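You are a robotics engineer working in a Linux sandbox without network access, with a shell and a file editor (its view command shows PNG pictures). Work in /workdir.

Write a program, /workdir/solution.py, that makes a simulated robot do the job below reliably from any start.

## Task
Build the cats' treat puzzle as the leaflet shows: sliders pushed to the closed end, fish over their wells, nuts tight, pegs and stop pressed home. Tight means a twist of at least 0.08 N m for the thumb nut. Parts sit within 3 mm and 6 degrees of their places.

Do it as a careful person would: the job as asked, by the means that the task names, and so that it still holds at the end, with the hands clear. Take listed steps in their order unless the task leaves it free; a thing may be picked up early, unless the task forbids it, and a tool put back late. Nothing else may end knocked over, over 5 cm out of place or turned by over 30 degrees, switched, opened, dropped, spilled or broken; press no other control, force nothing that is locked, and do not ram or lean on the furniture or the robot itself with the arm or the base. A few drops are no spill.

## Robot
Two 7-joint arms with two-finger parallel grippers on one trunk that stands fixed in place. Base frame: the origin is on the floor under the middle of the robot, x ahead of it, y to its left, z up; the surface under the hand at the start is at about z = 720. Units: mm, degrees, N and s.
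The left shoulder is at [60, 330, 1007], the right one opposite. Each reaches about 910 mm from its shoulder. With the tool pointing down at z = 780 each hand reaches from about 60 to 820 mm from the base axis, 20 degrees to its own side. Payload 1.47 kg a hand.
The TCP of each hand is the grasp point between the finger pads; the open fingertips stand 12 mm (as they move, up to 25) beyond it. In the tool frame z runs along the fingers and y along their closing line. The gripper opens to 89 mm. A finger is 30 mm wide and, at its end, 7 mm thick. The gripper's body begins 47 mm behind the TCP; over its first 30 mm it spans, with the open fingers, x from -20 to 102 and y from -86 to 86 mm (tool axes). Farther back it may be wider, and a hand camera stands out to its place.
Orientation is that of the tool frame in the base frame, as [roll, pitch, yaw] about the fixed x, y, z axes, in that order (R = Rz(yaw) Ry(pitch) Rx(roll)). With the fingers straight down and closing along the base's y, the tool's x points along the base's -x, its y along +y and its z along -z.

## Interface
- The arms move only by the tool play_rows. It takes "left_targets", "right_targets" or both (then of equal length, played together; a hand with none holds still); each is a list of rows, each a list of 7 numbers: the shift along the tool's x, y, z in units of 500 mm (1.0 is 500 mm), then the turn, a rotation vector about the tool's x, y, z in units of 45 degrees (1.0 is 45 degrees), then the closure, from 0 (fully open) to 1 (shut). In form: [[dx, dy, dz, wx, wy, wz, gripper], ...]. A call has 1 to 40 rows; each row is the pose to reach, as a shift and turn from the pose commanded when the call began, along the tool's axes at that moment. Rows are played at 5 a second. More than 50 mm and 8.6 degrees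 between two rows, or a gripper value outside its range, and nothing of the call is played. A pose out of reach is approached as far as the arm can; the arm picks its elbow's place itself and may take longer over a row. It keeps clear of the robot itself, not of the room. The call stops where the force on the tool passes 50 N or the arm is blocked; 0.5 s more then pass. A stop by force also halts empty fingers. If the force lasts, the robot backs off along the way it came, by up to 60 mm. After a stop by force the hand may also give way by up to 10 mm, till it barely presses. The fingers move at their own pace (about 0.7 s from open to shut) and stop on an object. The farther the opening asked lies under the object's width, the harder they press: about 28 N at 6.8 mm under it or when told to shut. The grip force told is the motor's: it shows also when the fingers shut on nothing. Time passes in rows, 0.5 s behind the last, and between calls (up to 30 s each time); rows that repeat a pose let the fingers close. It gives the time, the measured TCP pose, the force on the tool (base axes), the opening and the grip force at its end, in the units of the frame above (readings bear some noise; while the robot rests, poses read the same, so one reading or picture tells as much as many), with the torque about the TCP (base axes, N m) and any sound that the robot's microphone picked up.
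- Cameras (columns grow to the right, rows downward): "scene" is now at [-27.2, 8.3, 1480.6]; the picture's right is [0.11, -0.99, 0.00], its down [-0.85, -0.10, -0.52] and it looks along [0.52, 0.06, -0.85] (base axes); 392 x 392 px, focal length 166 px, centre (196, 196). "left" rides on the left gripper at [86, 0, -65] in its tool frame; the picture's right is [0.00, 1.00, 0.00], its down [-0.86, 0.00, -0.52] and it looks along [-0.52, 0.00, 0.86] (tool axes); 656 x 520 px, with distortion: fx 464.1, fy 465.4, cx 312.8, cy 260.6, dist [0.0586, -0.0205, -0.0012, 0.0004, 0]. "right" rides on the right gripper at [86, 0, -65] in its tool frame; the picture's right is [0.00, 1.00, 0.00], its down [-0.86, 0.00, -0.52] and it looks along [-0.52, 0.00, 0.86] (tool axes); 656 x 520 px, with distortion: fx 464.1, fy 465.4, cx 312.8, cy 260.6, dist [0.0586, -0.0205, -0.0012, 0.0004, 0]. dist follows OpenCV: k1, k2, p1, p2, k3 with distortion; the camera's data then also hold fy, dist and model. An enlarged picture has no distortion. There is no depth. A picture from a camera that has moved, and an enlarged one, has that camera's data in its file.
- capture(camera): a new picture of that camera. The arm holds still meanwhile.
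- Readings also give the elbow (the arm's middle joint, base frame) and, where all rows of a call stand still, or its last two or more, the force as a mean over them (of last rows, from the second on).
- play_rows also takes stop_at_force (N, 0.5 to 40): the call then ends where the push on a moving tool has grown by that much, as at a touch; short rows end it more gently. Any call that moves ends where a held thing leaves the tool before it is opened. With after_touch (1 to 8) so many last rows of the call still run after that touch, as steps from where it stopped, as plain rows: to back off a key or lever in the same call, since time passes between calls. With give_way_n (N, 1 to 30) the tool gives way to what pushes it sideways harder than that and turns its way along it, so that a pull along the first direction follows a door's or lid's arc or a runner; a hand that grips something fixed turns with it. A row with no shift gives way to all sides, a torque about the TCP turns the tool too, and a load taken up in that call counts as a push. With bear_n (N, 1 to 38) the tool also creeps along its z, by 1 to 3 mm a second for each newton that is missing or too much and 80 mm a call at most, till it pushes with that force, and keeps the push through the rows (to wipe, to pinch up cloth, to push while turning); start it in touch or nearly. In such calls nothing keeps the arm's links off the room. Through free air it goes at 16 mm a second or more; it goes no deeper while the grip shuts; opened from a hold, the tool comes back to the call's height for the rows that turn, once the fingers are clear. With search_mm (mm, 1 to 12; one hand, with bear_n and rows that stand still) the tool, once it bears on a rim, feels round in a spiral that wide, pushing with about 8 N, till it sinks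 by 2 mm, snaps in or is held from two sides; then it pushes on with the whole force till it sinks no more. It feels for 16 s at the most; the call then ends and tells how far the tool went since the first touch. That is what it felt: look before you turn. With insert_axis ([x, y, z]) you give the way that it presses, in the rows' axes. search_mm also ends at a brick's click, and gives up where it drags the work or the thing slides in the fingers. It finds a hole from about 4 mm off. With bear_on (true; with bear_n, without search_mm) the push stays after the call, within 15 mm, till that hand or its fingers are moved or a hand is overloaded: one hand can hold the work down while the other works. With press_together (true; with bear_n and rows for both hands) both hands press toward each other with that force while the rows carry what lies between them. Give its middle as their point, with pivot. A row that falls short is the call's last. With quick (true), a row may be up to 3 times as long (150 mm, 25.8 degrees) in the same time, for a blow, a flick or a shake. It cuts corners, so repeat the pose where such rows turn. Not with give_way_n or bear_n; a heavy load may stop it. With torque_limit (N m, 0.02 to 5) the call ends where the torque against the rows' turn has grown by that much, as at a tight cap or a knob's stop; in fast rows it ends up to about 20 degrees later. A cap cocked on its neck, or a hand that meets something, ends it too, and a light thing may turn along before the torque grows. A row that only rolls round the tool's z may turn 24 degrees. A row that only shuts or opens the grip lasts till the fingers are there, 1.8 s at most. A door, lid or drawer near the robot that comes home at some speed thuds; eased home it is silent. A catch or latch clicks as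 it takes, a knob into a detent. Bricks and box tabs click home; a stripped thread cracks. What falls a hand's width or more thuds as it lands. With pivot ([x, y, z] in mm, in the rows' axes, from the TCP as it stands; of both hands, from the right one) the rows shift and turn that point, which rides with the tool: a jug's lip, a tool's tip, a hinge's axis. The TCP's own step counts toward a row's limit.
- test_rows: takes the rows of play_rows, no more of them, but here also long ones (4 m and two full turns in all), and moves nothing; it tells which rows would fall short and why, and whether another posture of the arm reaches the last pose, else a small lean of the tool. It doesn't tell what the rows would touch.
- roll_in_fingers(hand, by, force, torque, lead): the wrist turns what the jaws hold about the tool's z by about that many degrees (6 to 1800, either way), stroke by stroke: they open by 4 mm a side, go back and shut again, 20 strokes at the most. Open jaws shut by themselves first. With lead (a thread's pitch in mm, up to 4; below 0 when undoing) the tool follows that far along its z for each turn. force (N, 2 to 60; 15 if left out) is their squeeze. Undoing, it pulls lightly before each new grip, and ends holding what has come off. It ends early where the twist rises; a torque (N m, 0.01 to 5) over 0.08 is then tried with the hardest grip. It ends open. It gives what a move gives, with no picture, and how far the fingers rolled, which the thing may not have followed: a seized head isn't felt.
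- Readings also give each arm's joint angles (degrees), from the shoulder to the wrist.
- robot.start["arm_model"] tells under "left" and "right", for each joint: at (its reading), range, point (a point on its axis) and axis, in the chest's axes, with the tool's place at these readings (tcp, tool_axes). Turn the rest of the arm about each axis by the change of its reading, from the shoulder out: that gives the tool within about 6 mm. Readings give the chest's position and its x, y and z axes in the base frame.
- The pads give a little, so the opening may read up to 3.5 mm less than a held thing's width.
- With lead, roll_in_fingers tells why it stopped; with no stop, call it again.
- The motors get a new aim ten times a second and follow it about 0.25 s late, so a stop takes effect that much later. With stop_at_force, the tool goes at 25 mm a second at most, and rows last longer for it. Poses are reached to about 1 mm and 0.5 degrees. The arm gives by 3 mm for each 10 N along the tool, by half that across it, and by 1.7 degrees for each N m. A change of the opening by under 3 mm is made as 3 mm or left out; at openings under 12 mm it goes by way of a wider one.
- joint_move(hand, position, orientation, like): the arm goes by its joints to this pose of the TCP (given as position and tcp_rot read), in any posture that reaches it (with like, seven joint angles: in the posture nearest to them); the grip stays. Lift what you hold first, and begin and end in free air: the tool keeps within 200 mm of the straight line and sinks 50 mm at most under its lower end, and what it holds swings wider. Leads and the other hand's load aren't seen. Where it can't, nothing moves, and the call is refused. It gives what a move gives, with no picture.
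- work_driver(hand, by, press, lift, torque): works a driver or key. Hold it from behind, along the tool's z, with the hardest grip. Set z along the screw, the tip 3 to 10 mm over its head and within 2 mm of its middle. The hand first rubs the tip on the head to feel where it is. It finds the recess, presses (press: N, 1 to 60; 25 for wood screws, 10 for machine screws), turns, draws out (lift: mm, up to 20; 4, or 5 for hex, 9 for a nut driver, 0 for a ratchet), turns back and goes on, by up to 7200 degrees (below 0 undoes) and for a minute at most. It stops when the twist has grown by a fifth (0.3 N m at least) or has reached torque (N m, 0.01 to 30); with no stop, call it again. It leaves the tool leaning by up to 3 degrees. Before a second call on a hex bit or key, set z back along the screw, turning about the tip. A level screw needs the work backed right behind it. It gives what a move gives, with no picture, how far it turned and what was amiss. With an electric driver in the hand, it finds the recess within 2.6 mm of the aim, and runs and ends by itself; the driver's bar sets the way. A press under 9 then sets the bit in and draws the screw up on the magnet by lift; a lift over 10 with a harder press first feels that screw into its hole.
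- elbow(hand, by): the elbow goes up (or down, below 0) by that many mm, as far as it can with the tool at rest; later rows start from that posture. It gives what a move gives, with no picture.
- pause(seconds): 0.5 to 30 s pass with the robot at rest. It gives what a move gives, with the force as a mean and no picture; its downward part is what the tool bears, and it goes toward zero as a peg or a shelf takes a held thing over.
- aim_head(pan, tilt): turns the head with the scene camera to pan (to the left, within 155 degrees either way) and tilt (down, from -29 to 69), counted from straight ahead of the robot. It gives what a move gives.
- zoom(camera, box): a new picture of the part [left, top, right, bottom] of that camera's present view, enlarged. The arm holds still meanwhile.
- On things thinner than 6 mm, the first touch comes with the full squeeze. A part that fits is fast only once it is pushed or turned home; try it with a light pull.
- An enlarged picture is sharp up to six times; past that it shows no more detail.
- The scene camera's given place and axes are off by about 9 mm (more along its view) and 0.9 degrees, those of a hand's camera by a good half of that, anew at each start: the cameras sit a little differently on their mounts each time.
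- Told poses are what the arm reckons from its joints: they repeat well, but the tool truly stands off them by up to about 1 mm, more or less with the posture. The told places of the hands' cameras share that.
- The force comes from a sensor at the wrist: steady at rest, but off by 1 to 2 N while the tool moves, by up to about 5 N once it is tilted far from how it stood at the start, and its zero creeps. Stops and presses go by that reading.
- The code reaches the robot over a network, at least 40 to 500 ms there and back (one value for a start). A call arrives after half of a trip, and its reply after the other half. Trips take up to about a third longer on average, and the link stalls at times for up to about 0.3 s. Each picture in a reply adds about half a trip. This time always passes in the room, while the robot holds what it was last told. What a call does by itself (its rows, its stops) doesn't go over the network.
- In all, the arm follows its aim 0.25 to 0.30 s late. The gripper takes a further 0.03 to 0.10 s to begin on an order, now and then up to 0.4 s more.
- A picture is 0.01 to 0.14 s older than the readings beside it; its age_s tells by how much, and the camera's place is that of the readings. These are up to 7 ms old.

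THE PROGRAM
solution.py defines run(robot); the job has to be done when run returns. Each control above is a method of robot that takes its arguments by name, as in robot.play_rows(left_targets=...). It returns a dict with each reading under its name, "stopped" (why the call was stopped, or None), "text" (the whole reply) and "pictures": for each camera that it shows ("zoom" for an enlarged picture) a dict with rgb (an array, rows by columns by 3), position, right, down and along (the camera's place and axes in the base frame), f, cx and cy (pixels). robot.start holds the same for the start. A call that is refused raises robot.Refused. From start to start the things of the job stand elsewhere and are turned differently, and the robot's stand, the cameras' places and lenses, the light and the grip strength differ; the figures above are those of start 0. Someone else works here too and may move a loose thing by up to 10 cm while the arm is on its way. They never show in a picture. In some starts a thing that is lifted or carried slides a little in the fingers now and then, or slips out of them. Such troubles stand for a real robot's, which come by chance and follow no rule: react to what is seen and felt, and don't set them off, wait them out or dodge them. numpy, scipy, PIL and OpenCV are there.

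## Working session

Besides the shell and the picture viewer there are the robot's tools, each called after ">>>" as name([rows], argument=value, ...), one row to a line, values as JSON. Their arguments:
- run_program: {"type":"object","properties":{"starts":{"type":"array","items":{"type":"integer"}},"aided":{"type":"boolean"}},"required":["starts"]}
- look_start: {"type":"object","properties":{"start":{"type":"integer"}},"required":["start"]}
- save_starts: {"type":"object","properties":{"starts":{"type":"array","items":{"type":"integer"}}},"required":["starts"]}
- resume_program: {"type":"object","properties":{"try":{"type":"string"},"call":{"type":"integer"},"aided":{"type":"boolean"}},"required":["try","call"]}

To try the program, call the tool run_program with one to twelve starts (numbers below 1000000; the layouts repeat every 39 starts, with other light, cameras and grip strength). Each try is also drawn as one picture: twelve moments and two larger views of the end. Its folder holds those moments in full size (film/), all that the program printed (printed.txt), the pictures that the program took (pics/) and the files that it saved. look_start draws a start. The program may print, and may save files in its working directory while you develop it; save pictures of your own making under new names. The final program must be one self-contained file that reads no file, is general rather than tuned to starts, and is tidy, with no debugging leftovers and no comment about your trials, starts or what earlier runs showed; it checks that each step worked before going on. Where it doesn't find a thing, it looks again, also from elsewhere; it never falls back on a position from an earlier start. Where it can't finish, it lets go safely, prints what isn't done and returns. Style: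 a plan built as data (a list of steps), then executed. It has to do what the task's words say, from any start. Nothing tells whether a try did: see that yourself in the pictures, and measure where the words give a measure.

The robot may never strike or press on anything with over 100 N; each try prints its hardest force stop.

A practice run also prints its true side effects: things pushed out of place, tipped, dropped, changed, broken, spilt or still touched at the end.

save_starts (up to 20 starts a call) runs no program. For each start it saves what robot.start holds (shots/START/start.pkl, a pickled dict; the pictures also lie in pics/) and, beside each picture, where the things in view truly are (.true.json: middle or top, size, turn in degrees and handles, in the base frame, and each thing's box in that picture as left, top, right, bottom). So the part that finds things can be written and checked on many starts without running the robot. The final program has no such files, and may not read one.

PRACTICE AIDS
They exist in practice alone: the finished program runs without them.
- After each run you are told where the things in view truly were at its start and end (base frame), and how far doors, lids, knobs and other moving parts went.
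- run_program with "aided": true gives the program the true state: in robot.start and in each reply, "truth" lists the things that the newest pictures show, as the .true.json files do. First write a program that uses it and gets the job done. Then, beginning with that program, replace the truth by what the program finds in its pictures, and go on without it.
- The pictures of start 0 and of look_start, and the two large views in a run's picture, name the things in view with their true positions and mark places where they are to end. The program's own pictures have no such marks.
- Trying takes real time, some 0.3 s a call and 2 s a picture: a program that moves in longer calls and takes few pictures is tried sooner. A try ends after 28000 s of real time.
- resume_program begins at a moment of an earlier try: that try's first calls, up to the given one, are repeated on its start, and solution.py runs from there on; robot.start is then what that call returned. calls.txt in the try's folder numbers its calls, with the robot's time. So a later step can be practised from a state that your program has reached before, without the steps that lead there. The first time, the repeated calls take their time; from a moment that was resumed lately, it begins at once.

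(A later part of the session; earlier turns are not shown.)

>>> run_program(starts=[151,152,154,155,153,145,136,134,127,125,119,118], aided=true)

```text
start 151: the program ran to its end; ended at 75 s after 39 calls; force stops 0; side effects: none; picture: runs/030_start151/film.png
truly, at the start (base frame, mm): puzzle board middle [501.0, -74.0, 744.0], turned -91.0 degrees; blue slider middle [404.0, -295.0, 736.0], turned -106.0 degrees; blue slider middle [496.0, -282.0, 736.0], turned -103.0 degrees; blue slider middle [564.0, -281.0, 736.0], turned -83.0 degrees; teal cup middle [728.0, 200.0, 747.0], turned -40.0 degrees; cup lid middle [395.0, 178.0, 733.0], turned -121.0 degrees; yellow cup middle [630.0, 146.0, 741.0], turned 145.0 degrees; cup lid middle [480.0, 176.0, 733.0], turned -115.0 degrees; pink cup middle [490.0, 370.0, 736.0], turned -59.0 degrees; cup lid middle [547.0, 264.0, 733.0], turned -97.0 degrees; orange fish middle [378.0, -477.0, 725.0], turned 123.0 degrees; orange fish middle [520.0, -390.0, 725.0], turned -118.0 degrees; green peg middle [660.0, -71.0, 728.0], turned -105.0 degrees; green peg middle [728.0, -293.0, 728.0], turned -6.0 degrees; green peg middle [800.0, -510.0, 728.0], turned -5.0 degrees; green peg middle [654.0, -298.0, 728.0], turned -56.0 degrees
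truly, at the end (base frame, mm): puzzle board middle [501.0, -74.0, 744.0], turned -91.0 degrees; blue slider middle [404.0, -295.0, 736.0], turned -106.0 degrees; blue slider middle [496.0, -282.0, 736.0], turned -103.0 degrees; blue slider middle [564.0, -281.0, 736.0], turned -83.0 degrees; teal cup middle [728.0, 200.0, 747.0], turned -40.0 degrees; cup lid middle [395.0, 178.0, 733.0], turned -121.0 degrees; yellow cup middle [630.0, 146.0, 741.0], turned 145.0 degrees; cup lid middle [480.0, 176.0, 733.0], turned -115.0 degrees; pink cup middle [490.0, 370.0, 736.0], turned -59.0 degrees; cup lid middle [547.0, 264.0, 733.0], turned -97.0 degrees; orange fish middle [378.0, -477.0, 725.0], turned 123.0 degrees; orange fish middle [520.0, -390.0, 725.0], turned -118.0 degrees
The puzzle is built.
sim 75 real 281

start 152: the program ran to its end; ended at 85 s after 39 calls; force stops 0; side effects: none; picture: runs/030_start152/film.png
truly, at the start (base frame, mm): puzzle board middle [620.0, -50.0, 744.0], turned -90.0 degrees; blue slider middle [429.0, -234.0, 736.0], turned -155.0 degrees; blue slider middle [554.0, -267.0, 736.0], turned -103.0 degrees; blue slider middle [661.0, -282.0, 736.0], turned 130.0 degrees; teal cup middle [538.0, 393.0, 747.0], turned -17.0 degrees; cup lid middle [448.0, 261.0, 733.0], turned -83.0 degrees; yellow cup middle [453.0, 15.0, 741.0], turned 100.0 degrees; cup lid middle [602.0, 173.0, 733.0], turned -72.0 degrees; pink cup middle [447.0, 185.0, 736.0], turned 146.0 degrees; cup lid middle [623.0, 275.0, 733.0], turned -29.0 degrees; orange fish middle [450.0, -386.0, 725.0], turned -96.0 degrees; orange fish middle [561.0, -415.0, 725.0], turned -85.0 degrees; green peg middle [851.0, -241.0, 728.0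], turned -44.0 degrees; green peg middle [770.0, -285.0, 728.0], turned -39.0 degrees; green peg middle [843.0, -388.0, 728.0], turned -128.0 degrees; green peg middle [784.0, -24.0, 728.0], turned -149.0 degrees
truly, at the end (base frame, mm): puzzle board middle [620.0, -50.0, 744.0], turned -90.0 degrees; blue slider middle [429.0, -234.0, 736.0], turned -155.0 degrees; blue slider middle [554.0, -267.0, 736.0], turned -103.0 degrees; blue slider middle [661.0, -282.0, 736.0], turned 130.0 degrees; teal cup middle [538.0, 393.0, 747.0], turned -17.0 degrees; cup lid middle [448.0, 261.0, 733.0], turned -83.0 degrees; yellow cup middle [453.0, 15.0, 741.0], turned 100.0 degrees; cup lid middle [602.0, 173.0, 733.0], turned -72.0 degrees; pink cup middle [447.0, 185.0, 736.0], turned 146.0 degrees; cup lid middle [623.0, 275.0, 733.0], turned -29.0 degrees; orange fish middle [450.0, -386.0, 725.0], turned -96.0 degrees; orange fish middle [561.0, -415.0, 725.0], turned -85.0 degrees; thumb nut middle [671.0, 166.0, 728.0], turned -81.0 degrees
The puzzle is built.
sim 85 real 308

start 154: the program ran to its end; ended at 81 s after 39 calls; force stops 0; side effects: none; picture: runs/030_start154/film.png
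truly, at the start (base frame, mm): puzzle board middle [533.0, -100.0, 744.0], turned -90.0 degrees; blue slider middle [352.0, -307.0, 736.0], turned -115.0 degrees; blue slider middle [436.0, -330.0, 736.0], turned -105.0 degrees; blue slider middle [526.0, -325.0, 736.0], turned -77.0 degrees; teal cup middle [375.0, 298.0, 747.0], turned -70.0 degrees; cup lid middle [317.0, 123.0, 733.0], turned 97.0 degrees; yellow cup middle [337.0, -178.0, 741.0], turned -148.0 degrees; cup lid middle [374.0, 207.0, 733.0], turned 142.0 degrees; pink cup middle [546.0, 111.0, 736.0], turned 109.0 degrees; cup lid middle [475.0, 130.0, 733.0], turned -84.0 degrees; orange fish middle [439.0, -565.0, 725.0], turned -86.0 degrees; orange fish middle [435.0, -417.0, 725.0], turned 9.0 degrees; green peg middle [628.0, -305.0, 728.0], turned -11.0 degrees; green peg middle [773.0, -432.0, 728.0], turned 38.0 degrees; green peg middle [694.0, -314.0, 728.0], turned -1.0 degrees; green peg middle [694.0, -143.0, 728.0], turned 141.0 degrees
truly, at the end (base frame, mm): puzzle board middle [533.0, -100.0, 744.0], turned -90.0 degrees; blue slider middle [352.0, -307.0, 736.0], turned -115.0 degrees; blue slider middle [436.0, -330.0, 736.0], turned -105.0 degrees; blue slider middle [526.0, -325.0, 736.0], turned -77.0 degrees; teal cup middle [375.0, 298.0, 747.0], turned -70.0 degrees; cup lid middle [317.0, 123.0, 733.0], turned 97.0 degrees; yellow cup middle [337.0, -178.0, 741.0], turned -148.0 degrees; cup lid middle [374.0, 207.0, 733.0], turned 142.0 degrees; pink cup middle [546.0, 111.0, 736.0], turned 109.0 degrees; cup lid middle [475.0, 130.0, 733.0], turned -84.0 degrees; orange fish middle [439.0, -565.0, 725.0], turned -86.0 degrees; orange fish middle [435.0,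 -417.0, 725.0], turned 9.0 degrees; peg rack middle [580.0, -455.0, 727.0], turned -90.0 degrees
The puzzle is built.
sim 81 real 290

start 155: the program ran to its end; ended at 81 s after 41 calls; force stops 0; side effects: none; picture: runs/030_start155/film.png
truly, at the start (base frame, mm): puzzle board middle [536.0, 32.0, 744.0], turned -108.0 degrees; blue slider middle [389.0, -209.0, 736.0], turned -87.0 degrees; blue slider middle [490.0, -199.0, 736.0], turned -97.0 degrees; blue slider middle [601.0, -219.0, 736.0], turned -4.0 degrees; teal cup middle [706.0, 268.0, 747.0], turned -63.0 degrees; cup lid middle [539.0, 379.0, 733.0], turned -63.0 degrees; yellow cup middle [455.0, 401.0, 741.0], turned -66.0 degrees; cup lid middle [392.0, 285.0, 733.0], turned -65.0 degrees; pink cup middle [626.0, 396.0, 736.0], turned 20.0 degrees; cup lid middle [514.0, 294.0, 733.0], turned -112.0 degrees; orange fish middle [399.0, -463.0, 725.0], turned -97.0 degrees; orange fish middle [431.0, -362.0, 725.0], turned -79.0 degrees; green peg middle [829.0, -279.0, 728.0], turned 0.0 degrees; green peg middle [747.0, -89.0, 728.0], turned 47.0 degrees; green peg middle [586.0, -455.0, 728.0], turned 11.0 degrees; green peg middle [509.0, -295.0, 728.0], turned -37.0 degrees
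truly, at the end (base frame, mm): puzzle board middle [536.0, 32.0, 744.0], turned -108.0 degrees; blue slider middle [389.0, -209.0, 736.0], turned -87.0 degrees; blue slider middle [490.0, -199.0, 736.0], turned -97.0 degrees; blue slider middle [601.0, -219.0, 736.0], turned -4.0 degrees; teal cup middle [706.0, 268.0, 747.0], turned -63.0 degrees; cup lid middle [539.0, 379.0, 733.0], turned -63.0 degrees; yellow cup middle [455.0, 401.0, 741.0], turned -66.0 degrees; cup lid middle [392.0, 285.0, 733.0], turned -65.0 degrees; pink cup middle [626.0, 396.0, 736.0], turned 20.0 degrees; cup lid middle [514.0, 294.0, 733.0], turned -112.0 degrees; orange fish middle [399.0, -463.0, 725.0], turned -97.0 degrees; orange fish middle [431.0, -362.0, 725.0], turned -79.0 degrees
The puzzle is built.
sim 81 real 289

start 153: the program ran to its end; ended at 90 s after 39 calls; force stops 0; side effects: none; picture: runs/030_start153/film.png
truly, at the start (base frame, mm): puzzle board middle [567.0, 63.0, 744.0], turned -89.0 degrees; blue slider middle [378.0, -170.0, 736.0], turned -82.0 degrees; blue slider middle [493.0, -141.0, 736.0], turned -86.0 degrees; blue slider middle [603.0, -199.0, 736.0], turned -93.0 degrees; teal cup middle [498.0, 430.0, 747.0], turned -60.0 degrees; cup lid middle [416.0, 414.0, 733.0], turned -72.0 degrees; yellow cup middle [394.0, 137.0, 741.0], turned 41.0 degrees; cup lid middle [417.0, 315.0, 733.0], turned -115.0 degrees; pink cup middle [530.0, 517.0, 736.0], turned -81.0 degrees; orange fish middle [405.0, -412.0, 725.0], turned 143.0 degrees; orange fish middle [481.0, -263.0, 725.0], turned 78.0 degrees; green peg middle [744.0, -163.0, 728.0], turned -59.0 degrees; green peg middle [748.0, -244.0, 728.0],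 turned 170.0 degrees; green peg middle [590.0, -134.0, 728.0], turned -18.0 degrees; green peg middle [734.0, 4.0, 728.0], turned 146.0 degrees; green peg middle [741.0, -79.0, 728.0], turned 37.0 degrees
truly, at the end (base frame, mm): puzzle board middle [567.0, 63.0, 744.0], turned -89.0 degrees; blue slider middle [378.0, -170.0, 736.0], turned -82.0 degrees; blue slider middle [493.0, -141.0, 736.0], turned -86.0 degrees; blue slider middle [603.0, -199.0, 736.0], turned -93.0 degrees; teal cup middle [498.0, 430.0, 747.0], turned -60.0 degrees; cup lid middle [416.0, 414.0, 733.0], turned -72.0 degrees; yellow cup middle [394.0, 137.0, 741.0], turned 41.0 degrees; cup lid middle [417.0, 315.0, 733.0], turned -115.0 degrees; pink cup middle [530.0, 517.0, 736.0], turned -81.0 degrees; orange fish middle [405.0, -412.0, 725.0], turned 143.0 degrees; orange fish middle [481.0, -263.0, 725.0], turned 78.0 degrees; thumb nut middle [676.0, 283.0, 728.0], turned -59.0 degrees
The puzzle is built.
sim 90 real 324

start 145: the program ran to its end; ended at 89 s after 40 calls; force stops 0; side effects: none; picture: runs/030_start145/film.png
truly, at the start (base frame, mm): puzzle board middle [570.0, 50.0, 744.0], turned -90.0 degrees; blue slider middle [395.0, -134.0, 736.0], turned 150.0 degrees; blue slider middle [475.0, -217.0, 736.0], turned -91.0 degrees; blue slider middle [574.0, -165.0, 736.0], turned 132.0 degrees; teal cup middle [396.0, 67.0, 747.0], turned -55.0 degrees; cup lid middle [411.0, 371.0, 733.0], turned -165.0 degrees; yellow cup middle [405.0, 256.0, 741.0], turned -15.0 degrees; cup lid middle [483.0, 284.0, 733.0], turned -71.0 degrees; pink cup middle [569.0, 502.0, 736.0], turned -22.0 degrees; cup lid middle [610.0, 254.0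, 733.0], turned -91.0 degrees; orange fish middle [494.0, -413.0, 725.0], turned -133.0 degrees; orange fish middle [453.0, -312.0, 725.0], turned -97.0 degrees; green peg middle [751.0, -6.0, 728.0], turned 117.0 degrees; green peg middle [776.0, -402.0, 728.0], turned -15.0 degrees; green peg middle [665.0, -163.0, 728.0], turned -117.0 degrees; green peg middle [726.0, -140.0, 728.0], turned -161.0 degrees
truly, at the end (base frame, mm): puzzle board middle [570.0, 50.0, 744.0], turned -90.0 degrees; blue slider middle [395.0, -134.0, 736.0], turned 150.0 degrees; blue slider middle [475.0, -217.0, 736.0], turned -91.0 degrees; blue slider middle [574.0, -165.0, 736.0], turned 132.0 degrees; teal cup middle [396.0, 67.0, 747.0], turned -55.0 degrees; cup lid middle [411.0, 371.0, 733.0], turned -165.0 degrees; yellow cup middle [405.0, 256.0, 741.0], turned -15.0 degrees; cup lid middle [483.0, 284.0, 733.0], turned -71.0 degrees; pink cup middle [569.0, 502.0, 736.0], turned -22.0 degrees; cup lid middle [610.0, 254.0, 733.0], turned -91.0 degrees; orange fish middle [494.0, -413.0, 725.0], turned -133.0 degrees; orange fish middle [453.0, -312.0, 725.0], turned -97.0 degrees
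The puzzle is built.
sim 89 real 321

start 136: the program ran to its end; ended at 98 s after 40 calls; force stops 0; side effects: none; picture: runs/030_start136/film.png
truly, at the start (base frame, mm): puzzle board middle [479.0, -2.0, 744.0], turned -180.0 degrees; blue slider middle [326.0, -181.0, 736.0], turned -97.0 degrees; blue slider middle [401.0, -168.0, 736.0], turned -87.0 degrees; blue slider middle [451.0, -249.0, 736.0], turned -121.0 degrees; teal cup middle [677.0, 280.0, 747.0], turned 108.0 degrees; cup lid middle [320.0, 282.0, 733.0], turned -130.0 degrees; yellow cup middle [417.0, 214.0, 741.0], turned -136.0 degrees; cup lid middle [395.0, 294.0, 733.0], turned -89.0 degrees; pink cup middle [389.0, 382.0, 736.0], turned 139.0 degrees; cup lid middle [561.0, 312.0, 733.0], turned -84.0 degrees; orange fish middle [356.0, -403.0, 725.0], turned 152.0 degrees; orange fish middle [484.0, -391.0, 725.0], turned -92.0 degrees; green peg middle [631.0, -158.0, 728.0], turned -87.0 degrees; green peg middle [752.0, -390.0, 728.0], turned -126.0 degrees; green peg middle [713.0, -457.0, 728.0], turned -157.0 degrees; green peg middle [680.0, -204.0, 728.0], turned 46.0 degrees
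truly, at the end (base frame, mm): puzzle board middle [479.0, -2.0, 744.0], turned -180.0 degrees; blue slider middle [326.0, -181.0, 736.0], turned -97.0 degrees; blue slider middle [401.0, -168.0, 736.0], turned -87.0 degrees; blue slider middle [451.0, -249.0, 736.0], turned -121.0 degrees; teal cup middle [677.0, 280.0, 747.0], turned 108.0 degrees; cup lid middle [320.0, 282.0, 733.0], turned -130.0 degrees; yellow cup middle [417.0, 214.0, 741.0], turned -136.0 degrees; cup lid middle [395.0, 294.0, 733.0], turned -89.0 degrees; pink cup middle [389.0, 382.0, 736.0], turned 139.0 degrees; cup lid middle [561.0, 312.0, 733.0], turned -84.0 degrees; orange fish middle [356.0, -403.0, 725.0], turned 152.0 degrees; orange fish middle [484.0, -391.0, 725.0], turned -92.0 degrees; thumb nut middle [514.0, 240.0, 728.0], turned -33.0 degrees; thumb nut middle [677.0, 184.0, 728.0], turned 132.0 degrees
The puzzle is built.
sim 98 real 346

start 134: the program ran to its end; ended at 101 s after 42 calls; force stops 0; side effects: none; picture: runs/030_start134/film.png
truly, at the start (base frame, mm): puzzle board middle [418.0, 170.0, 744.0], turned 82.0 degrees; blue slider middle [345.0, -69.0, 736.0], turned -89.0 degrees; blue slider middle [425.0, -51.0, 736.0], turned -72.0 degrees; blue slider middle [509.0, -54.0, 736.0], turned -91.0 degrees; teal cup middle [530.0, 524.0, 747.0], turned -102.0 degrees; cup lid middle [329.0, 462.0, 733.0], turned -98.0 degrees; yellow cup middle [391.0, 540.0, 741.0], turned 137.0 degrees; cup lid middle [411.0, 463.0, 733.0], turned -83.0 degrees; pink cup middle [398.0, 389.0, 736.0], turned 159.0 degrees; cup lid middle [632.0, 439.0, 733.0], turned -113.0 degrees; orange fish middle [443.0, -289.0, 725.0], turned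 -5.0 degrees; orange fish middle [359.0, -220.0, 725.0], turned -80.0 degrees; green peg middle [601.0, 127.0, 728.0], turned 95.0 degrees; green peg middle [700.0, -223.0, 728.0], turned 164.0 degrees; green peg middle [637.0, -23.0, 728.0], turned 23.0 degrees; green peg middle [700.0, 50.0, 728.0], turned 134.0 degrees
truly, at the end (base frame, mm): puzzle board middle [418.0, 170.0, 744.0], turned 82.0 degrees; blue slider middle [345.0, -69.0, 736.0], turned -89.0 degrees; blue slider middle [425.0, -51.0, 736.0], turned -72.0 degrees; blue slider middle [509.0, -54.0, 736.0], turned -91.0 degrees; teal cup middle [530.0, 524.0, 747.0], turned -102.0 degrees; cup lid middle [329.0, 462.0, 733.0], turned -98.0 degrees; yellow cup middle [391.0, 540.0, 741.0], turned 137.0 degrees; cup lid middle [411.0, 463.0, 733.0], turned -83.0 degrees; pink cup middle [398.0, 389.0, 736.0], turned 159.0 degrees; cup lid middle [632.0, 439.0, 733.0], turned -113.0 degrees; orange fish middle [443.0, -289.0, 725.0], turned -5.0 degrees; orange fish middle [359.0, -220.0, 725.0], turned -80.0 degrees; green peg middle [601.0, 127.0, 728.0], turned 95.0 degrees; thumb nut middle [596.0, 247.0, 728.0], turned 179.0 degrees
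The puzzle is built.
sim 101 real 351

start 127: the program ran to its end; ended at 89 s after 40 calls; force stops 0; side effects: none; picture: runs/030_start127/film.png
truly, at the start (base frame, mm): puzzle board middle [570.0, 100.0, 744.0], turned -90.0 degrees; blue slider middle [409.0, -71.0, 736.0], turned -68.0 degrees; blue slider middle [464.0, -162.0, 736.0], turned -96.0 degrees; blue slider middle [531.0, -119.0, 736.0], turned -68.0 degrees; teal cup middle [737.0, 358.0, 747.0], turned -101.0 degrees; cup lid middle [412.0, 304.0, 733.0], turned -119.0 degrees; yellow cup middle [394.0, 219.0, 741.0], turned 24.0 degrees; cup lid middle [456.0, 429.0, 733.0], turned -95.0 degrees; pink cup middle [719.0, 505.0, 736.0], turned 61.0 degrees; cup lid middle [590.0, 381.0, 733.0], turned -81.0 degrees; orange fish middle [411.0, -264.0, 725.0], turned 116.0 degrees; orange fish middle [533.0, -238.0, 725.0], turned -91.0 degrees; green peg middle [746.0, -80.0, 728.0], turned 100.0 degrees; green peg middle [751.0, -367.0, 728.0], turned 47.0 degrees; green peg middle [793.0, -190.0, 728.0], turned 161.0 degrees; green peg middle [570.0, -414.0, 728.0], turned -141.0 degrees
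truly, at the end (base frame, mm): puzzle board middle [570.0, 100.0, 744.0], turned -90.0 degrees; blue slider middle [409.0, -71.0, 736.0], turned -68.0 degrees; blue slider middle [464.0, -162.0, 736.0], turned -96.0 degrees; blue slider middle [531.0, -119.0, 736.0], turned -68.0 degrees; teal cup middle [737.0, 358.0, 747.0], turned -101.0 degrees; cup lid middle [412.0, 304.0, 733.0], turned -119.0 degrees; yellow cup middle [394.0, 219.0, 741.0], turned 24.0 degrees; cup lid middle [456.0, 429.0, 733.0], turned -95.0 degrees; pink cup middle [719.0, 505.0, 736.0], turned 61.0 degrees; cup lid middle [590.0, 381.0, 733.0], turned -81.0 degrees; orange fish middle [411.0, -264.0, 725.0], turned 116.0 degrees; orange fish middle [533.0, -238.0, 725.0], turned -91.0 degrees
The puzzle is built.
sim 89 real 311

start 125: the program ran to its end; ended at 82 s after 39 calls; force stops 0; side effects: none; picture: runs/030_start125/film.png
truly, at the start (base frame, mm): puzzle board middle [602.0, 48.0, 744.0], turned -91.0 degrees; blue slider middle [433.0, -171.0, 736.0], turned -99.0 degrees; blue slider middle [530.0, -158.0, 736.0], turned -89.0 degrees; blue slider middle [638.0, -162.0, 736.0], turned -98.0 degrees; teal cup middle [689.0, 376.0, 747.0], turned 71.0 degrees; cup lid middle [435.0, 342.0, 733.0], turned -74.0 degrees; yellow cup middle [436.0, -83.0, 741.0], turned -87.0 degrees; cup lid middle [539.0, 336.0, 733.0], turned -86.0 degrees; pink cup middle [596.0, 466.0, 736.0], turned 9.0 degrees; cup lid middle [617.0, 310.0, 733.0], turned -98.0 degrees; orange fish middle [436.0, -265.0, 725.0], turned -92.0 degrees; orange fish middle [543.0, -266.0, 725.0], turned -126.0 degrees; green peg middle [770.0, 14.0, 728.0], turned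 58.0 degrees; green peg middle [730.0, -169.0, 728.0], turned 46.0 degrees; green peg middle [909.0, -245.0, 728.0], turned 22.0 degrees; green peg middle [779.0, -412.0, 728.0], turned -127.0 degrees
truly, at the end (base frame, mm): puzzle board middle [602.0, 48.0, 744.0], turned -91.0 degrees; blue slider middle [433.0, -171.0, 736.0], turned -99.0 degrees; blue slider middle [530.0, -158.0, 736.0], turned -89.0 degrees; blue slider middle [638.0, -162.0, 736.0], turned -98.0 degrees; teal cup middle [689.0, 376.0, 747.0], turned 71.0 degrees; cup lid middle [435.0, 342.0, 733.0], turned -74.0 degrees; yellow cup middle [436.0, -83.0, 741.0], turned -87.0 degrees; cup lid middle [539.0, 336.0, 733.0], turned -86.0 degrees; pink cup middle [596.0, 466.0, 736.0], turned 9.0 degrees; cup lid middle [617.0, 310.0, 733.0], turned -98.0 degrees; orange fish middle [436.0, -265.0, 725.0], turned -92.0 degrees; orange fish middle [543.0, -266.0, 725.0], turned -126.0 degrees
The puzzle is built.
sim 82 real 289

start 119: the program ran to its end; ended at 97 s after 42 calls; force stops 0; side effects: none; picture: runs/030_start119/film.png
truly, at the start (base frame, mm): puzzle board middle [602.0, 138.0, 744.0], turned -3.0 degrees; blue slider middle [542.0, -45.0, 736.0], turned -81.0 degrees; blue slider middle [442.0, -101.0, 736.0], turned -68.0 degrees; blue slider middle [655.0, -142.0, 736.0], turned 81.0 degrees; teal cup middle [707.0, 516.0, 747.0], turned 19.0 degrees; cup lid middle [433.0, 398.0, 733.0], turned -88.0 degrees; yellow cup middle [468.0, 317.0, 741.0], turned -112.0 degrees; cup lid middle [512.0, 393.0, 733.0], turned -72.0 degrees; pink cup middle [527.0, 544.0, 736.0], turned 8.0 degrees; cup lid middle [607.0, 419.0, 733.0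], turned 154.0 degrees; orange fish middle [455.0, -245.0, 725.0], turned -162.0 degrees; orange fish middle [542.0, -228.0, 725.0], turned -80.0 degrees; green peg middle [777.0, -27.0, 728.0], turned 88.0 degrees; green peg middle [733.0, -129.0, 728.0], turned -144.0 degrees; green peg middle [645.0, -389.0, 728.0], turned 55.0 degrees; green peg middle [693.0, -21.0, 728.0], turned 125.0 degrees
truly, at the end (base frame, mm): puzzle board middle [602.0, 138.0, 744.0], turned -3.0 degrees; blue slider middle [542.0, -45.0, 736.0], turned -81.0 degrees; blue slider middle [442.0, -101.0, 736.0], turned -68.0 degrees; blue slider middle [655.0, -142.0, 736.0], turned 81.0 degrees; teal cup middle [707.0, 516.0, 747.0], turned 19.0 degrees; cup lid middle [433.0, 398.0, 733.0], turned -88.0 degrees; yellow cup middle [468.0, 317.0, 741.0], turned -112.0 degrees; cup lid middle [512.0, 393.0, 733.0], turned -72.0 degrees; pink cup middle [527.0, 544.0, 736.0], turned 8.0 degrees; cup lid middle [607.0, 419.0, 733.0], turned 154.0 degrees; orange fish middle [455.0, -245.0, 725.0], turned -162.0 degrees; orange fish middle [542.0, -228.0, 725.0], turned -80.0 degrees; green peg middle [645.0, -389.0, 728.0], turned 55.0 degrees; thumb nut middle [623.0, 299.0, 728.0], turned 156.0 degrees
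The puzzle is built.
sim 97 real 356

start 118: the program ran to its end; ended at 82 s after 41 calls; force stops 0; side effects: none; picture: runs/030_start118/film.png
truly, at the start (base frame, mm): puzzle board middle [555.0, 102.0, 744.0], turned 85.0 degrees; blue slider middle [409.0, -133.0, 736.0], turned -80.0 degrees; blue slider middle [480.0, -112.0, 736.0], turned -103.0 degrees; blue slider middle [556.0, -133.0, 736.0], turned -95.0 degrees; teal cup middle [380.0, 128.0, 747.0], turned 21.0 degrees; cup lid middle [398.0, 336.0, 733.0], turned -178.0 degrees; yellow cup middle [438.0, 527.0, 741.0], turned -145.0 degrees; cup lid middle [397.0, 423.0, 733.0], turned -60.0 degrees; pink cup middle [373.0, 228.0, 736.0], turned -97.0 degrees; cup lid middle [602.0, 419.0, 733.0], turned 8.0 degrees; orange fish middle [383.0, -243.0, 725.0], turned -91.0 degrees; orange fish middle [470.0, -240.0, 725.0], turned 62.0 degrees; green peg middle [735.0, -234.0, 728.0], turned 77.0 degrees; green peg middle [727.0, -106.0, 728.0], turned -67.0 degrees; green peg middle [620.0, -165.0, 728.0], turned 146.0 degrees; green peg middle [610.0, -104.0, 728.0], turned -99.0 degrees
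truly, at the end (base frame, mm): puzzle board middle [555.0, 102.0, 744.0], turned 85.0 degrees; blue slider middle [409.0, -133.0, 736.0], turned -80.0 degrees; blue slider middle [480.0, -112.0, 736.0], turned -103.0 degrees; blue slider middle [556.0, -133.0, 736.0], turned -95.0 degrees; teal cup middle [380.0, 128.0, 747.0], turned 21.0 degrees; cup lid middle [398.0, 336.0, 733.0], turned -178.0 degrees; yellow cup middle [438.0, 527.0, 741.0], turned -145.0 degrees; cup lid middle [397.0, 423.0, 733.0], turned -60.0 degrees; pink cup middle [373.0, 228.0, 736.0], turned -97.0 degrees; cup lid middle [602.0, 419.0, 733.0], turned 8.0 degrees; orange fish middle [383.0, -243.0, 725.0], turned -91.0 degrees; orange fish middle [470.0, -240.0, 725.0], turned 62.0 degrees; thumb nut middle [604.0, 331.0, 728.0], turned -20.0 degrees
The puzzle is built.
sim 82 real 288
```

```bash
cd /workdir && export OPENBLAS_NUM_THREADS=1; (python tmp/t56.py 030_start151 030_start152 030_start154 030_start155 030_start153 030_start145 > tmp/o1.txt 2>&1 &  python tmp/t56.py 030_start136 030_start134 030_start127 030_start125 030_start119 030_start118 > tmp/o2.txt 2>&1; wait); cat tmp/o1.txt tmp/o2.txt
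```

```text
030_start151 missing {} off [] astray []
    sl:b2 sl:b0 sl:b1 st:r13b1 fi:b2 fi:b3 nu:b5 nu:b3 pe:b4 pe:b3 pe:b4 pe:b4 pe:t9b3 pe:t11b3 te:b1 ye:b0 pi:b1 li:b0 li:b1 li:b1
030_start152 missing {} off [('slider', [554, -267, 736], (4, 0.76))] astray []
    sl:b0 sl:b1 sl:b0 st:t14r7b0 fi:b2 fi:b2 nu:b5 nu:b4 pe:b3 pe:b4 pe:b3 pe:b6 pe:t9b2 pe:t14b2 te:b2 ye:b2 pi:b2 li:b1 li:b2 li:b1
030_start154 missing {} off [] astray []
    sl:b1 sl:b0 sl:b1 st:t15r7b0 fi:b3 fi:b2 nu:b5 nu:b4 pe:b5 pe:b4 pe:b3 pe:t9b2 pe:t12b4 pe:t11b2 te:b0 ye:b2 pi:b1 li:b0 li:b1 li:b0
030_start155 missing {} off [] astray []
    sl:b0 sl:b0 sl:b1 st:r9b0 fi:b3 fi:b3 nu:b6 nu:t10b2 pe:b3 pe:b13 pe:t10b2 pe:t11b3 pe:t15b2 pe:t11b3 te:b1 ye:b1 pi:b1 li:b0 li:b1 li:b1
030_start153 missing {} off [] astray []
    sl:b0 sl:b1 sl:b1 st:r9b0 fi:b4 fi:b3 nu:b5 nu:b4 pe:b4 pe:b5 pe:b2 pe:t11b2 pe:t9b2 pe:t20b3 te:b1 ye:b1 pi:b1 li:b0 li:b2 li:b1
030_start145 missing {} off [] astray []
    sl:b1 sl:b0 sl:b0 st:t12r7b0 fi:b3 fi:b2 nu:b4 nu:b4 pe:b2 pe:b3 pe:b3 pe:b5 pe:b8 pe:t12b4 te:b1 ye:b2 pi:b1 li:b0 li:b0 li:b2
030_start136 missing {} off [] astray []
    sl:b1 sl:b2 sl:b1 st:t15r8b1 fi:b2 fi:b3 nu:b5 nu:b4 pe:b3 pe:b2 pe:b3 pe:b4 pe:t10b4 pe:t9b3 te:b0 ye:b1 pi:b2 li:b0 li:b2 li:b0
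030_start134 missing {} off [] astray []
    sl:b1 sl:b1 sl:b0 st:r10b3 fi:b2 fi:b4 nu:b2 nu:b2 pe:b2 pe:b3 pe:b4 pe:b6 pe:t8b1 pe:t7b1 te:b2 ye:b3 pi:b3 li:b3 li:b2 li:b3
030_start127 missing {} off [] astray []
    sl:b0 sl:b0 sl:b0 st:r6b0 fi:b5 fi:b3 nu:b4 nu:b4 pe:b2 pe:b3 pe:b2 pe:b2 pe:b7 pe:t9b3 te:b1 ye:b2 pi:b1 li:b0 li:b2 li:b1
030_start125 missing {} off [('slider', [530, -158, 736], (4, 0.82))] astray []
    sl:b0 sl:b0 sl:b0 st:t17r6b0 fi:b4 fi:b2 nu:b5 nu:b7 pe:b2 pe:b1 pe:b4 pe:t7b2 pe:t10b2 pe:t10b2 te:b1 ye:b1 pi:b1 li:b0 li:b0 li:b1
030_start119 missing {} off [] astray []
    sl:b3 sl:b3 sl:b3 st:r9b2 fi:b1 fi:b3 nu:b3 nu:t11b3 pe:b3 pe:b2 pe:b2 pe:b7 pe:t15b1 pe:t12b2 te:b2 ye:b1 pi:b1 li:b0 li:b0 li:b1
030_start118 missing {} off [] astray []
    sl:b1 sl:b0 sl:b0 st:t24r10b4 fi:b4 fi:b2 nu:b4 nu:b2 pe:b4 pe:b2 pe:b14 pe:t7b2 pe:t7b1 pe:t8b2 te:b0 ye:b2 pi:b1 li:b3 li:b3 li:b0
```

```bash
cd /workdir && cat dev/hooks.py | head -120; for r in 016_start46 017_start52 024_start54 024_start55 024_start53; do echo $r; grep -cE "board again|find_board_again" runs/$r/log.txt; grep -nE "board" runs/$r/log.txt | awk '{print}' | grep -E "0\.[123][0-9]" | head -8 | cut -c1-200; done
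```

```text
# ======================= development hooks
import time, pickle, sys, traceback, builtins
np.set_printoptions(suppress=True, linewidth=200, precision=1)
_LOG = open('log.txt', 'w'); _PICS = []; _T0 = time.time(); _ST = dict(t=0, n=0, pic=0)
def log(*a):
    builtins.print(*a, file=_LOG); _LOG.flush()
def print(*a):
    log('>>', *a)
    if not str(a[0]).startswith('  '): builtins.print(*a)
class _Proxy:
    def __init__(s, r): s._r = r; s.start = r.start; s.Refused = r.Refused
    def __getattr__(s, k):
        f = getattr(s._r, k)
        def g(**a):
            _ST['n'] += 1
            try: r = f(**a)
            except s.Refused as e:
                log(f"   #{_ST['n']} {k} REFUSED {e}"); raise
            side = a.get('hand') or a.get('camera') or ('left' if 'left_targets' in a else 'right')
            opts = {o: np.round(v, 2).tolist() for o, v in a.items() if o not in ('left_targets', 'right_targets', 'hand', 'camera', 'position', 'orientation', 'like')}
            rows = a.get(side + '_targets', [])
            if 'time' in r and side + '_position' in r:
                _ST['t'] = r['time']
                extra = {x: r[x] for x in r if x not in s.start and x != 'truth' and 'allow a turn' not in x and 'mean force' not in x and 'stopped in' not in x}
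                if 'truth' in r: _ST['truth'] = r['truth']
                log(f"   #{_ST['n']} t{r['time']:.0f} {k[:4]} {side[0]} n{len(rows)} {opts or ''} p{r[side+'_position']} f{r[side+'_wrist_force']} w{r[side+'_gripper_width']} q{np.round(r[side+'_joint angles']).astype(int).tolist()} {_pin(np.array(r[side+'_position']))} {r['stopped'] or ''} {extra or ''}")
            elif k == 'test_rows':
                if any('short' in x for x in r): log(f"   #{_ST['n']} test", r['text'][:300])
            elif k == 'capture':
                _ST['last'] = r['pictures'][a['camera']]; _ST['truth'] = r.get('truth'); log(f"   #{_ST['n']} capture {side}")
            return r
        return g
def _wrap(cls, name, after):
    f = getattr(cls, name)
    def g(self, *a, **k):
        r = f(self, *a, **k); after(self, r, *a); return r
    setattr(cls, name, g)
def _looked(h, v):
    j = _ST['job']; v.n = _ST['n']
    pickle.dump(dict(pic=_ST['last'], cor=h.correction, gains=h.gains, tool=h.pose, opening=h.opening, side=h.side, held=j.held and j.held.kind.name, hold=j.hold, lay=j.held and j.held.pose, truth=_ST.get('truth'), width=j.width,
        board=j.scene.board, leaflet=j.scene.leaflet, built=[(p.kind.name, p.pose) for p in j.scene.built.values()], loose=[(p.kind.name, p.pose, p.quality) for p in j.scene.loose], bare=np.packbits(j.scene.bare) if j.scene.bare is not None else None, caller=[f.name for f in traceback.extract_stack()[-6:-2]]), open(f"v{_ST['n']:04d}.pkl", 'wb'))
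_wrap(Hand, 'look', _looked)
_wrap(Job, 'choose', lambda j, r, *a: log(' choose', r[0].kind.name, r[0].centre(), 'q%.2f' % r[0].quality, r[1].side, r[1].target, 'cost %.1f' % r[1].cost, 'lean %.0f' % angle_between(r[1].hold[:3, 2], -UP), 'goal', r[1].goal[:3, 3], 'tilt %.0f>%.0f' % (tilt(r[0].pose), tilt(r[1].goal)), 'w%.0f' % r[1].grasp.width))
_wrap(Job, 'survey', lambda j, r: log(' survey', j.scene.board[:3, 3], heading(j.scene.board[:, 0]), 'leaflet', j.scene.leaflet[:3, 3], [to_vector(h.correction) for h in j.hands.values()], {k.name: j.scene.missing(k) for k in KINDS.values() if j.scene.missing(k)}))
_fa, _fe, _fp = fit_any_edges, fit_edges, fit_part
def fit_any_edges(view, pieces, pose_at, sigmas, hidden):
    r = _fa(view, pieces, pose_at, sigmas, hidden)
    _ST['any'] = r.quality
    if sigmas[0] < 1: _ST['firm'] = r.quality
    _ST['best'] = r.quality if sigmas[0] < 1 else max(_ST.get('best', 0), r.quality)
    return r
def fit_part(view, kind, pose, *a):
    r = _fp(view, kind, pose, *a)
    if sys._getframe(1).f_code.co_name == 'take': log('  seen q%.2f' % r.quality, centre_of(kind, r.pose) - centre_of(kind, pose), 'turn %.1f' % gap(r.pose, pose)[1])
    return r
_fh = Job.follow_held
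def _follow_held(j, v):
    old = j.hold
    try: _fh(j, v)
    finally:
        c = centre_of(j.held.kind, j.held_pose()); t = [np.array(x['centre']) - c for x in (_ST.get('truth') or []) if 'centre' in x and np.linalg.norm(np.array(x['centre']) - c) < 20]
        log('  held q%.2f/%.2f' % (_ST['firm'], _ST['best']), to_vector(old @ inverse(j.hold)), 'true-est', *t)
Job.follow_held = _follow_held
def fit_edges(view, model, pose, hidden, about, *a):
    r = _fe(view, model, pose, hidden, about, *a)
    log('  edges', model.colour, 'q%.2f' % r.quality, placed(r.pose @ inverse(pose), about) - about, 'yaw %.2f' % wrap(heading(r.pose[:, 0]) - heading(pose[:, 0])))
    return r
_attempt = attempt
def attempt(job, words, action):
    log(f"== {words} t={_ST['t']:.0f} real={time.time()-_T0:.0f}"); _ST['words'] = words
    return _attempt(job, words, action)
_wrap(Job, 'insert', lambda j, r, goal, *a: log('  inserted', r, 'above %.1f' % j.above(goal), 'off', (j.held_pose() - goal)[:2, 3]))
_wrap(Job, 'sighting', lambda j, r, *a: log('  sighting', None if r is None else to_vector(r), 'q%.2f' % _ST['any'], 'shown %.2f col %.2f' % _ST['ov']))
_wrap(Job, 'locate', lambda j, r, step, *a: log('  located', step.words, to_vector(r)))
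_wrap(Hand, 'press', lambda h, r, f: log('  pressed', f, h.heard))
def _truth_near(c, name):
    return [(x['centre'], x.get('tilt')) for x in (_ST.get('truth') or []) if name in x['name'] and 'rack' not in x['name'] and np.linalg.norm(np.array(x['centre']) - c) < 40]
_wrap(Scene, 'study', lambda s, r, views, kind: log('  study', kind.name, [v.n for v in views], *(['none'] if r is None else [r.centre(), 'tilt %.0f' % tilt(r.pose), 'astray', r.astray, 'q', _ST['fits'][-4:], 'board', placed(inverse(s.board), r.centre()), 'true', _truth_near(r.centre(), kind.name)])))
_fia, _fany = fit_in_all, fit_anyhow; _ST['fits'] = []
def fit_in_all(*a, level=False):
    r = _fia(*a, level=level)
    if level: _ST['fits'].append(round(float(r.quality), 2))
    return r
def fit_anyhow(*a):
    r = _fany(*a); _ST['fits'].append(round(float(r.quality), 2)); return r

_ov = overlap
def overlap(*a):
    _ST['ov'] = r = _ov(*a); return r
_feel = Hand.feel
def _feel2(h, goal, *a, **k):
    before = (h.pose - h.aim)[:3, 3]; r = _feel(h, goal, *a, **k)
    log('  feel servo', before, '->', (h.pose - h.aim)[:3, 3]); return r
Hand.feel = _feel2
def _pin(p):
    j = _ST['job']
    if 'pressed' not in _ST.get('words', ''): return ''
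    near = [t for t in _ST.get('truth') or [] if ('peg' in t['name'] or 'stop' in t['name']) and np.hypot(*(np.array(t['centre']) - p)[:2]) < 32 and t['centre'][2] > 738]
    return ' '.join(f"T{t['centre']}/{t.get('tilt')}" for t in near)
_init = Job.__init__
def _job_init(self, robot):
    _ST['job'] = self; _init(self, robot)
Job.__init__ = _job_init
_make_plan, _run = make_plan, run
def make_plan(board):
    return [s for s in _make_plan(board) if ONLY(s.words, board)]
def run(robot):
    try: _run(_Proxy(robot))
    except Exception:
        log(traceback.format_exc()); builtins.print(traceback.format_exc()[-700:])
    builtins.print(f"sim {_ST['t']:.0f} real {time.time()-_T0:.0f}")
016_start46
0
017_start52
0
293:  study fish [222, 225, 228] [ 392.7 -251.6  725. ] tilt 0 astray False q [0.78, 0.13, 0.78] board [-363.    90.3    5. ] true []
459:  study nut [340, 343, 346, 349] [470.8  63.  764. ] tilt 41 astray True q [0.13, 0.78, 0.74, 0.02] board [-53.3   8.5  44. ] true []
024_start54
0
024_start55
0
291:  study fish [225, 228, 231, 234] [ 319.9 -328.7  725. ] tilt 0 astray False q [0.65, 0.67, 0.12, 0.67] board [374.8 -48.2   5. ] true []
347:  study nut [270, 273, 276, 279] [568.4 240.1 728. ] tilt 0 astray False q [0.87, 0.29, 0.01, 0.81] board [-232.4   70.3    8. ] true []
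024_start53
0
225:  study fish [170, 174, 177, 180] [489.4  42.8 755.2] tilt 1 astray True q [0.83, 0.88, 0.24, 0.13] board [58.2 25.  35.2] true []
247:  study fish [195, 198, 201, 204] [ 416.9 -124.2  725. ] tilt 0 astray False q [0.13, 0.74, 0.16, 0.73] board [225.  -47.9   5. ] true []
```

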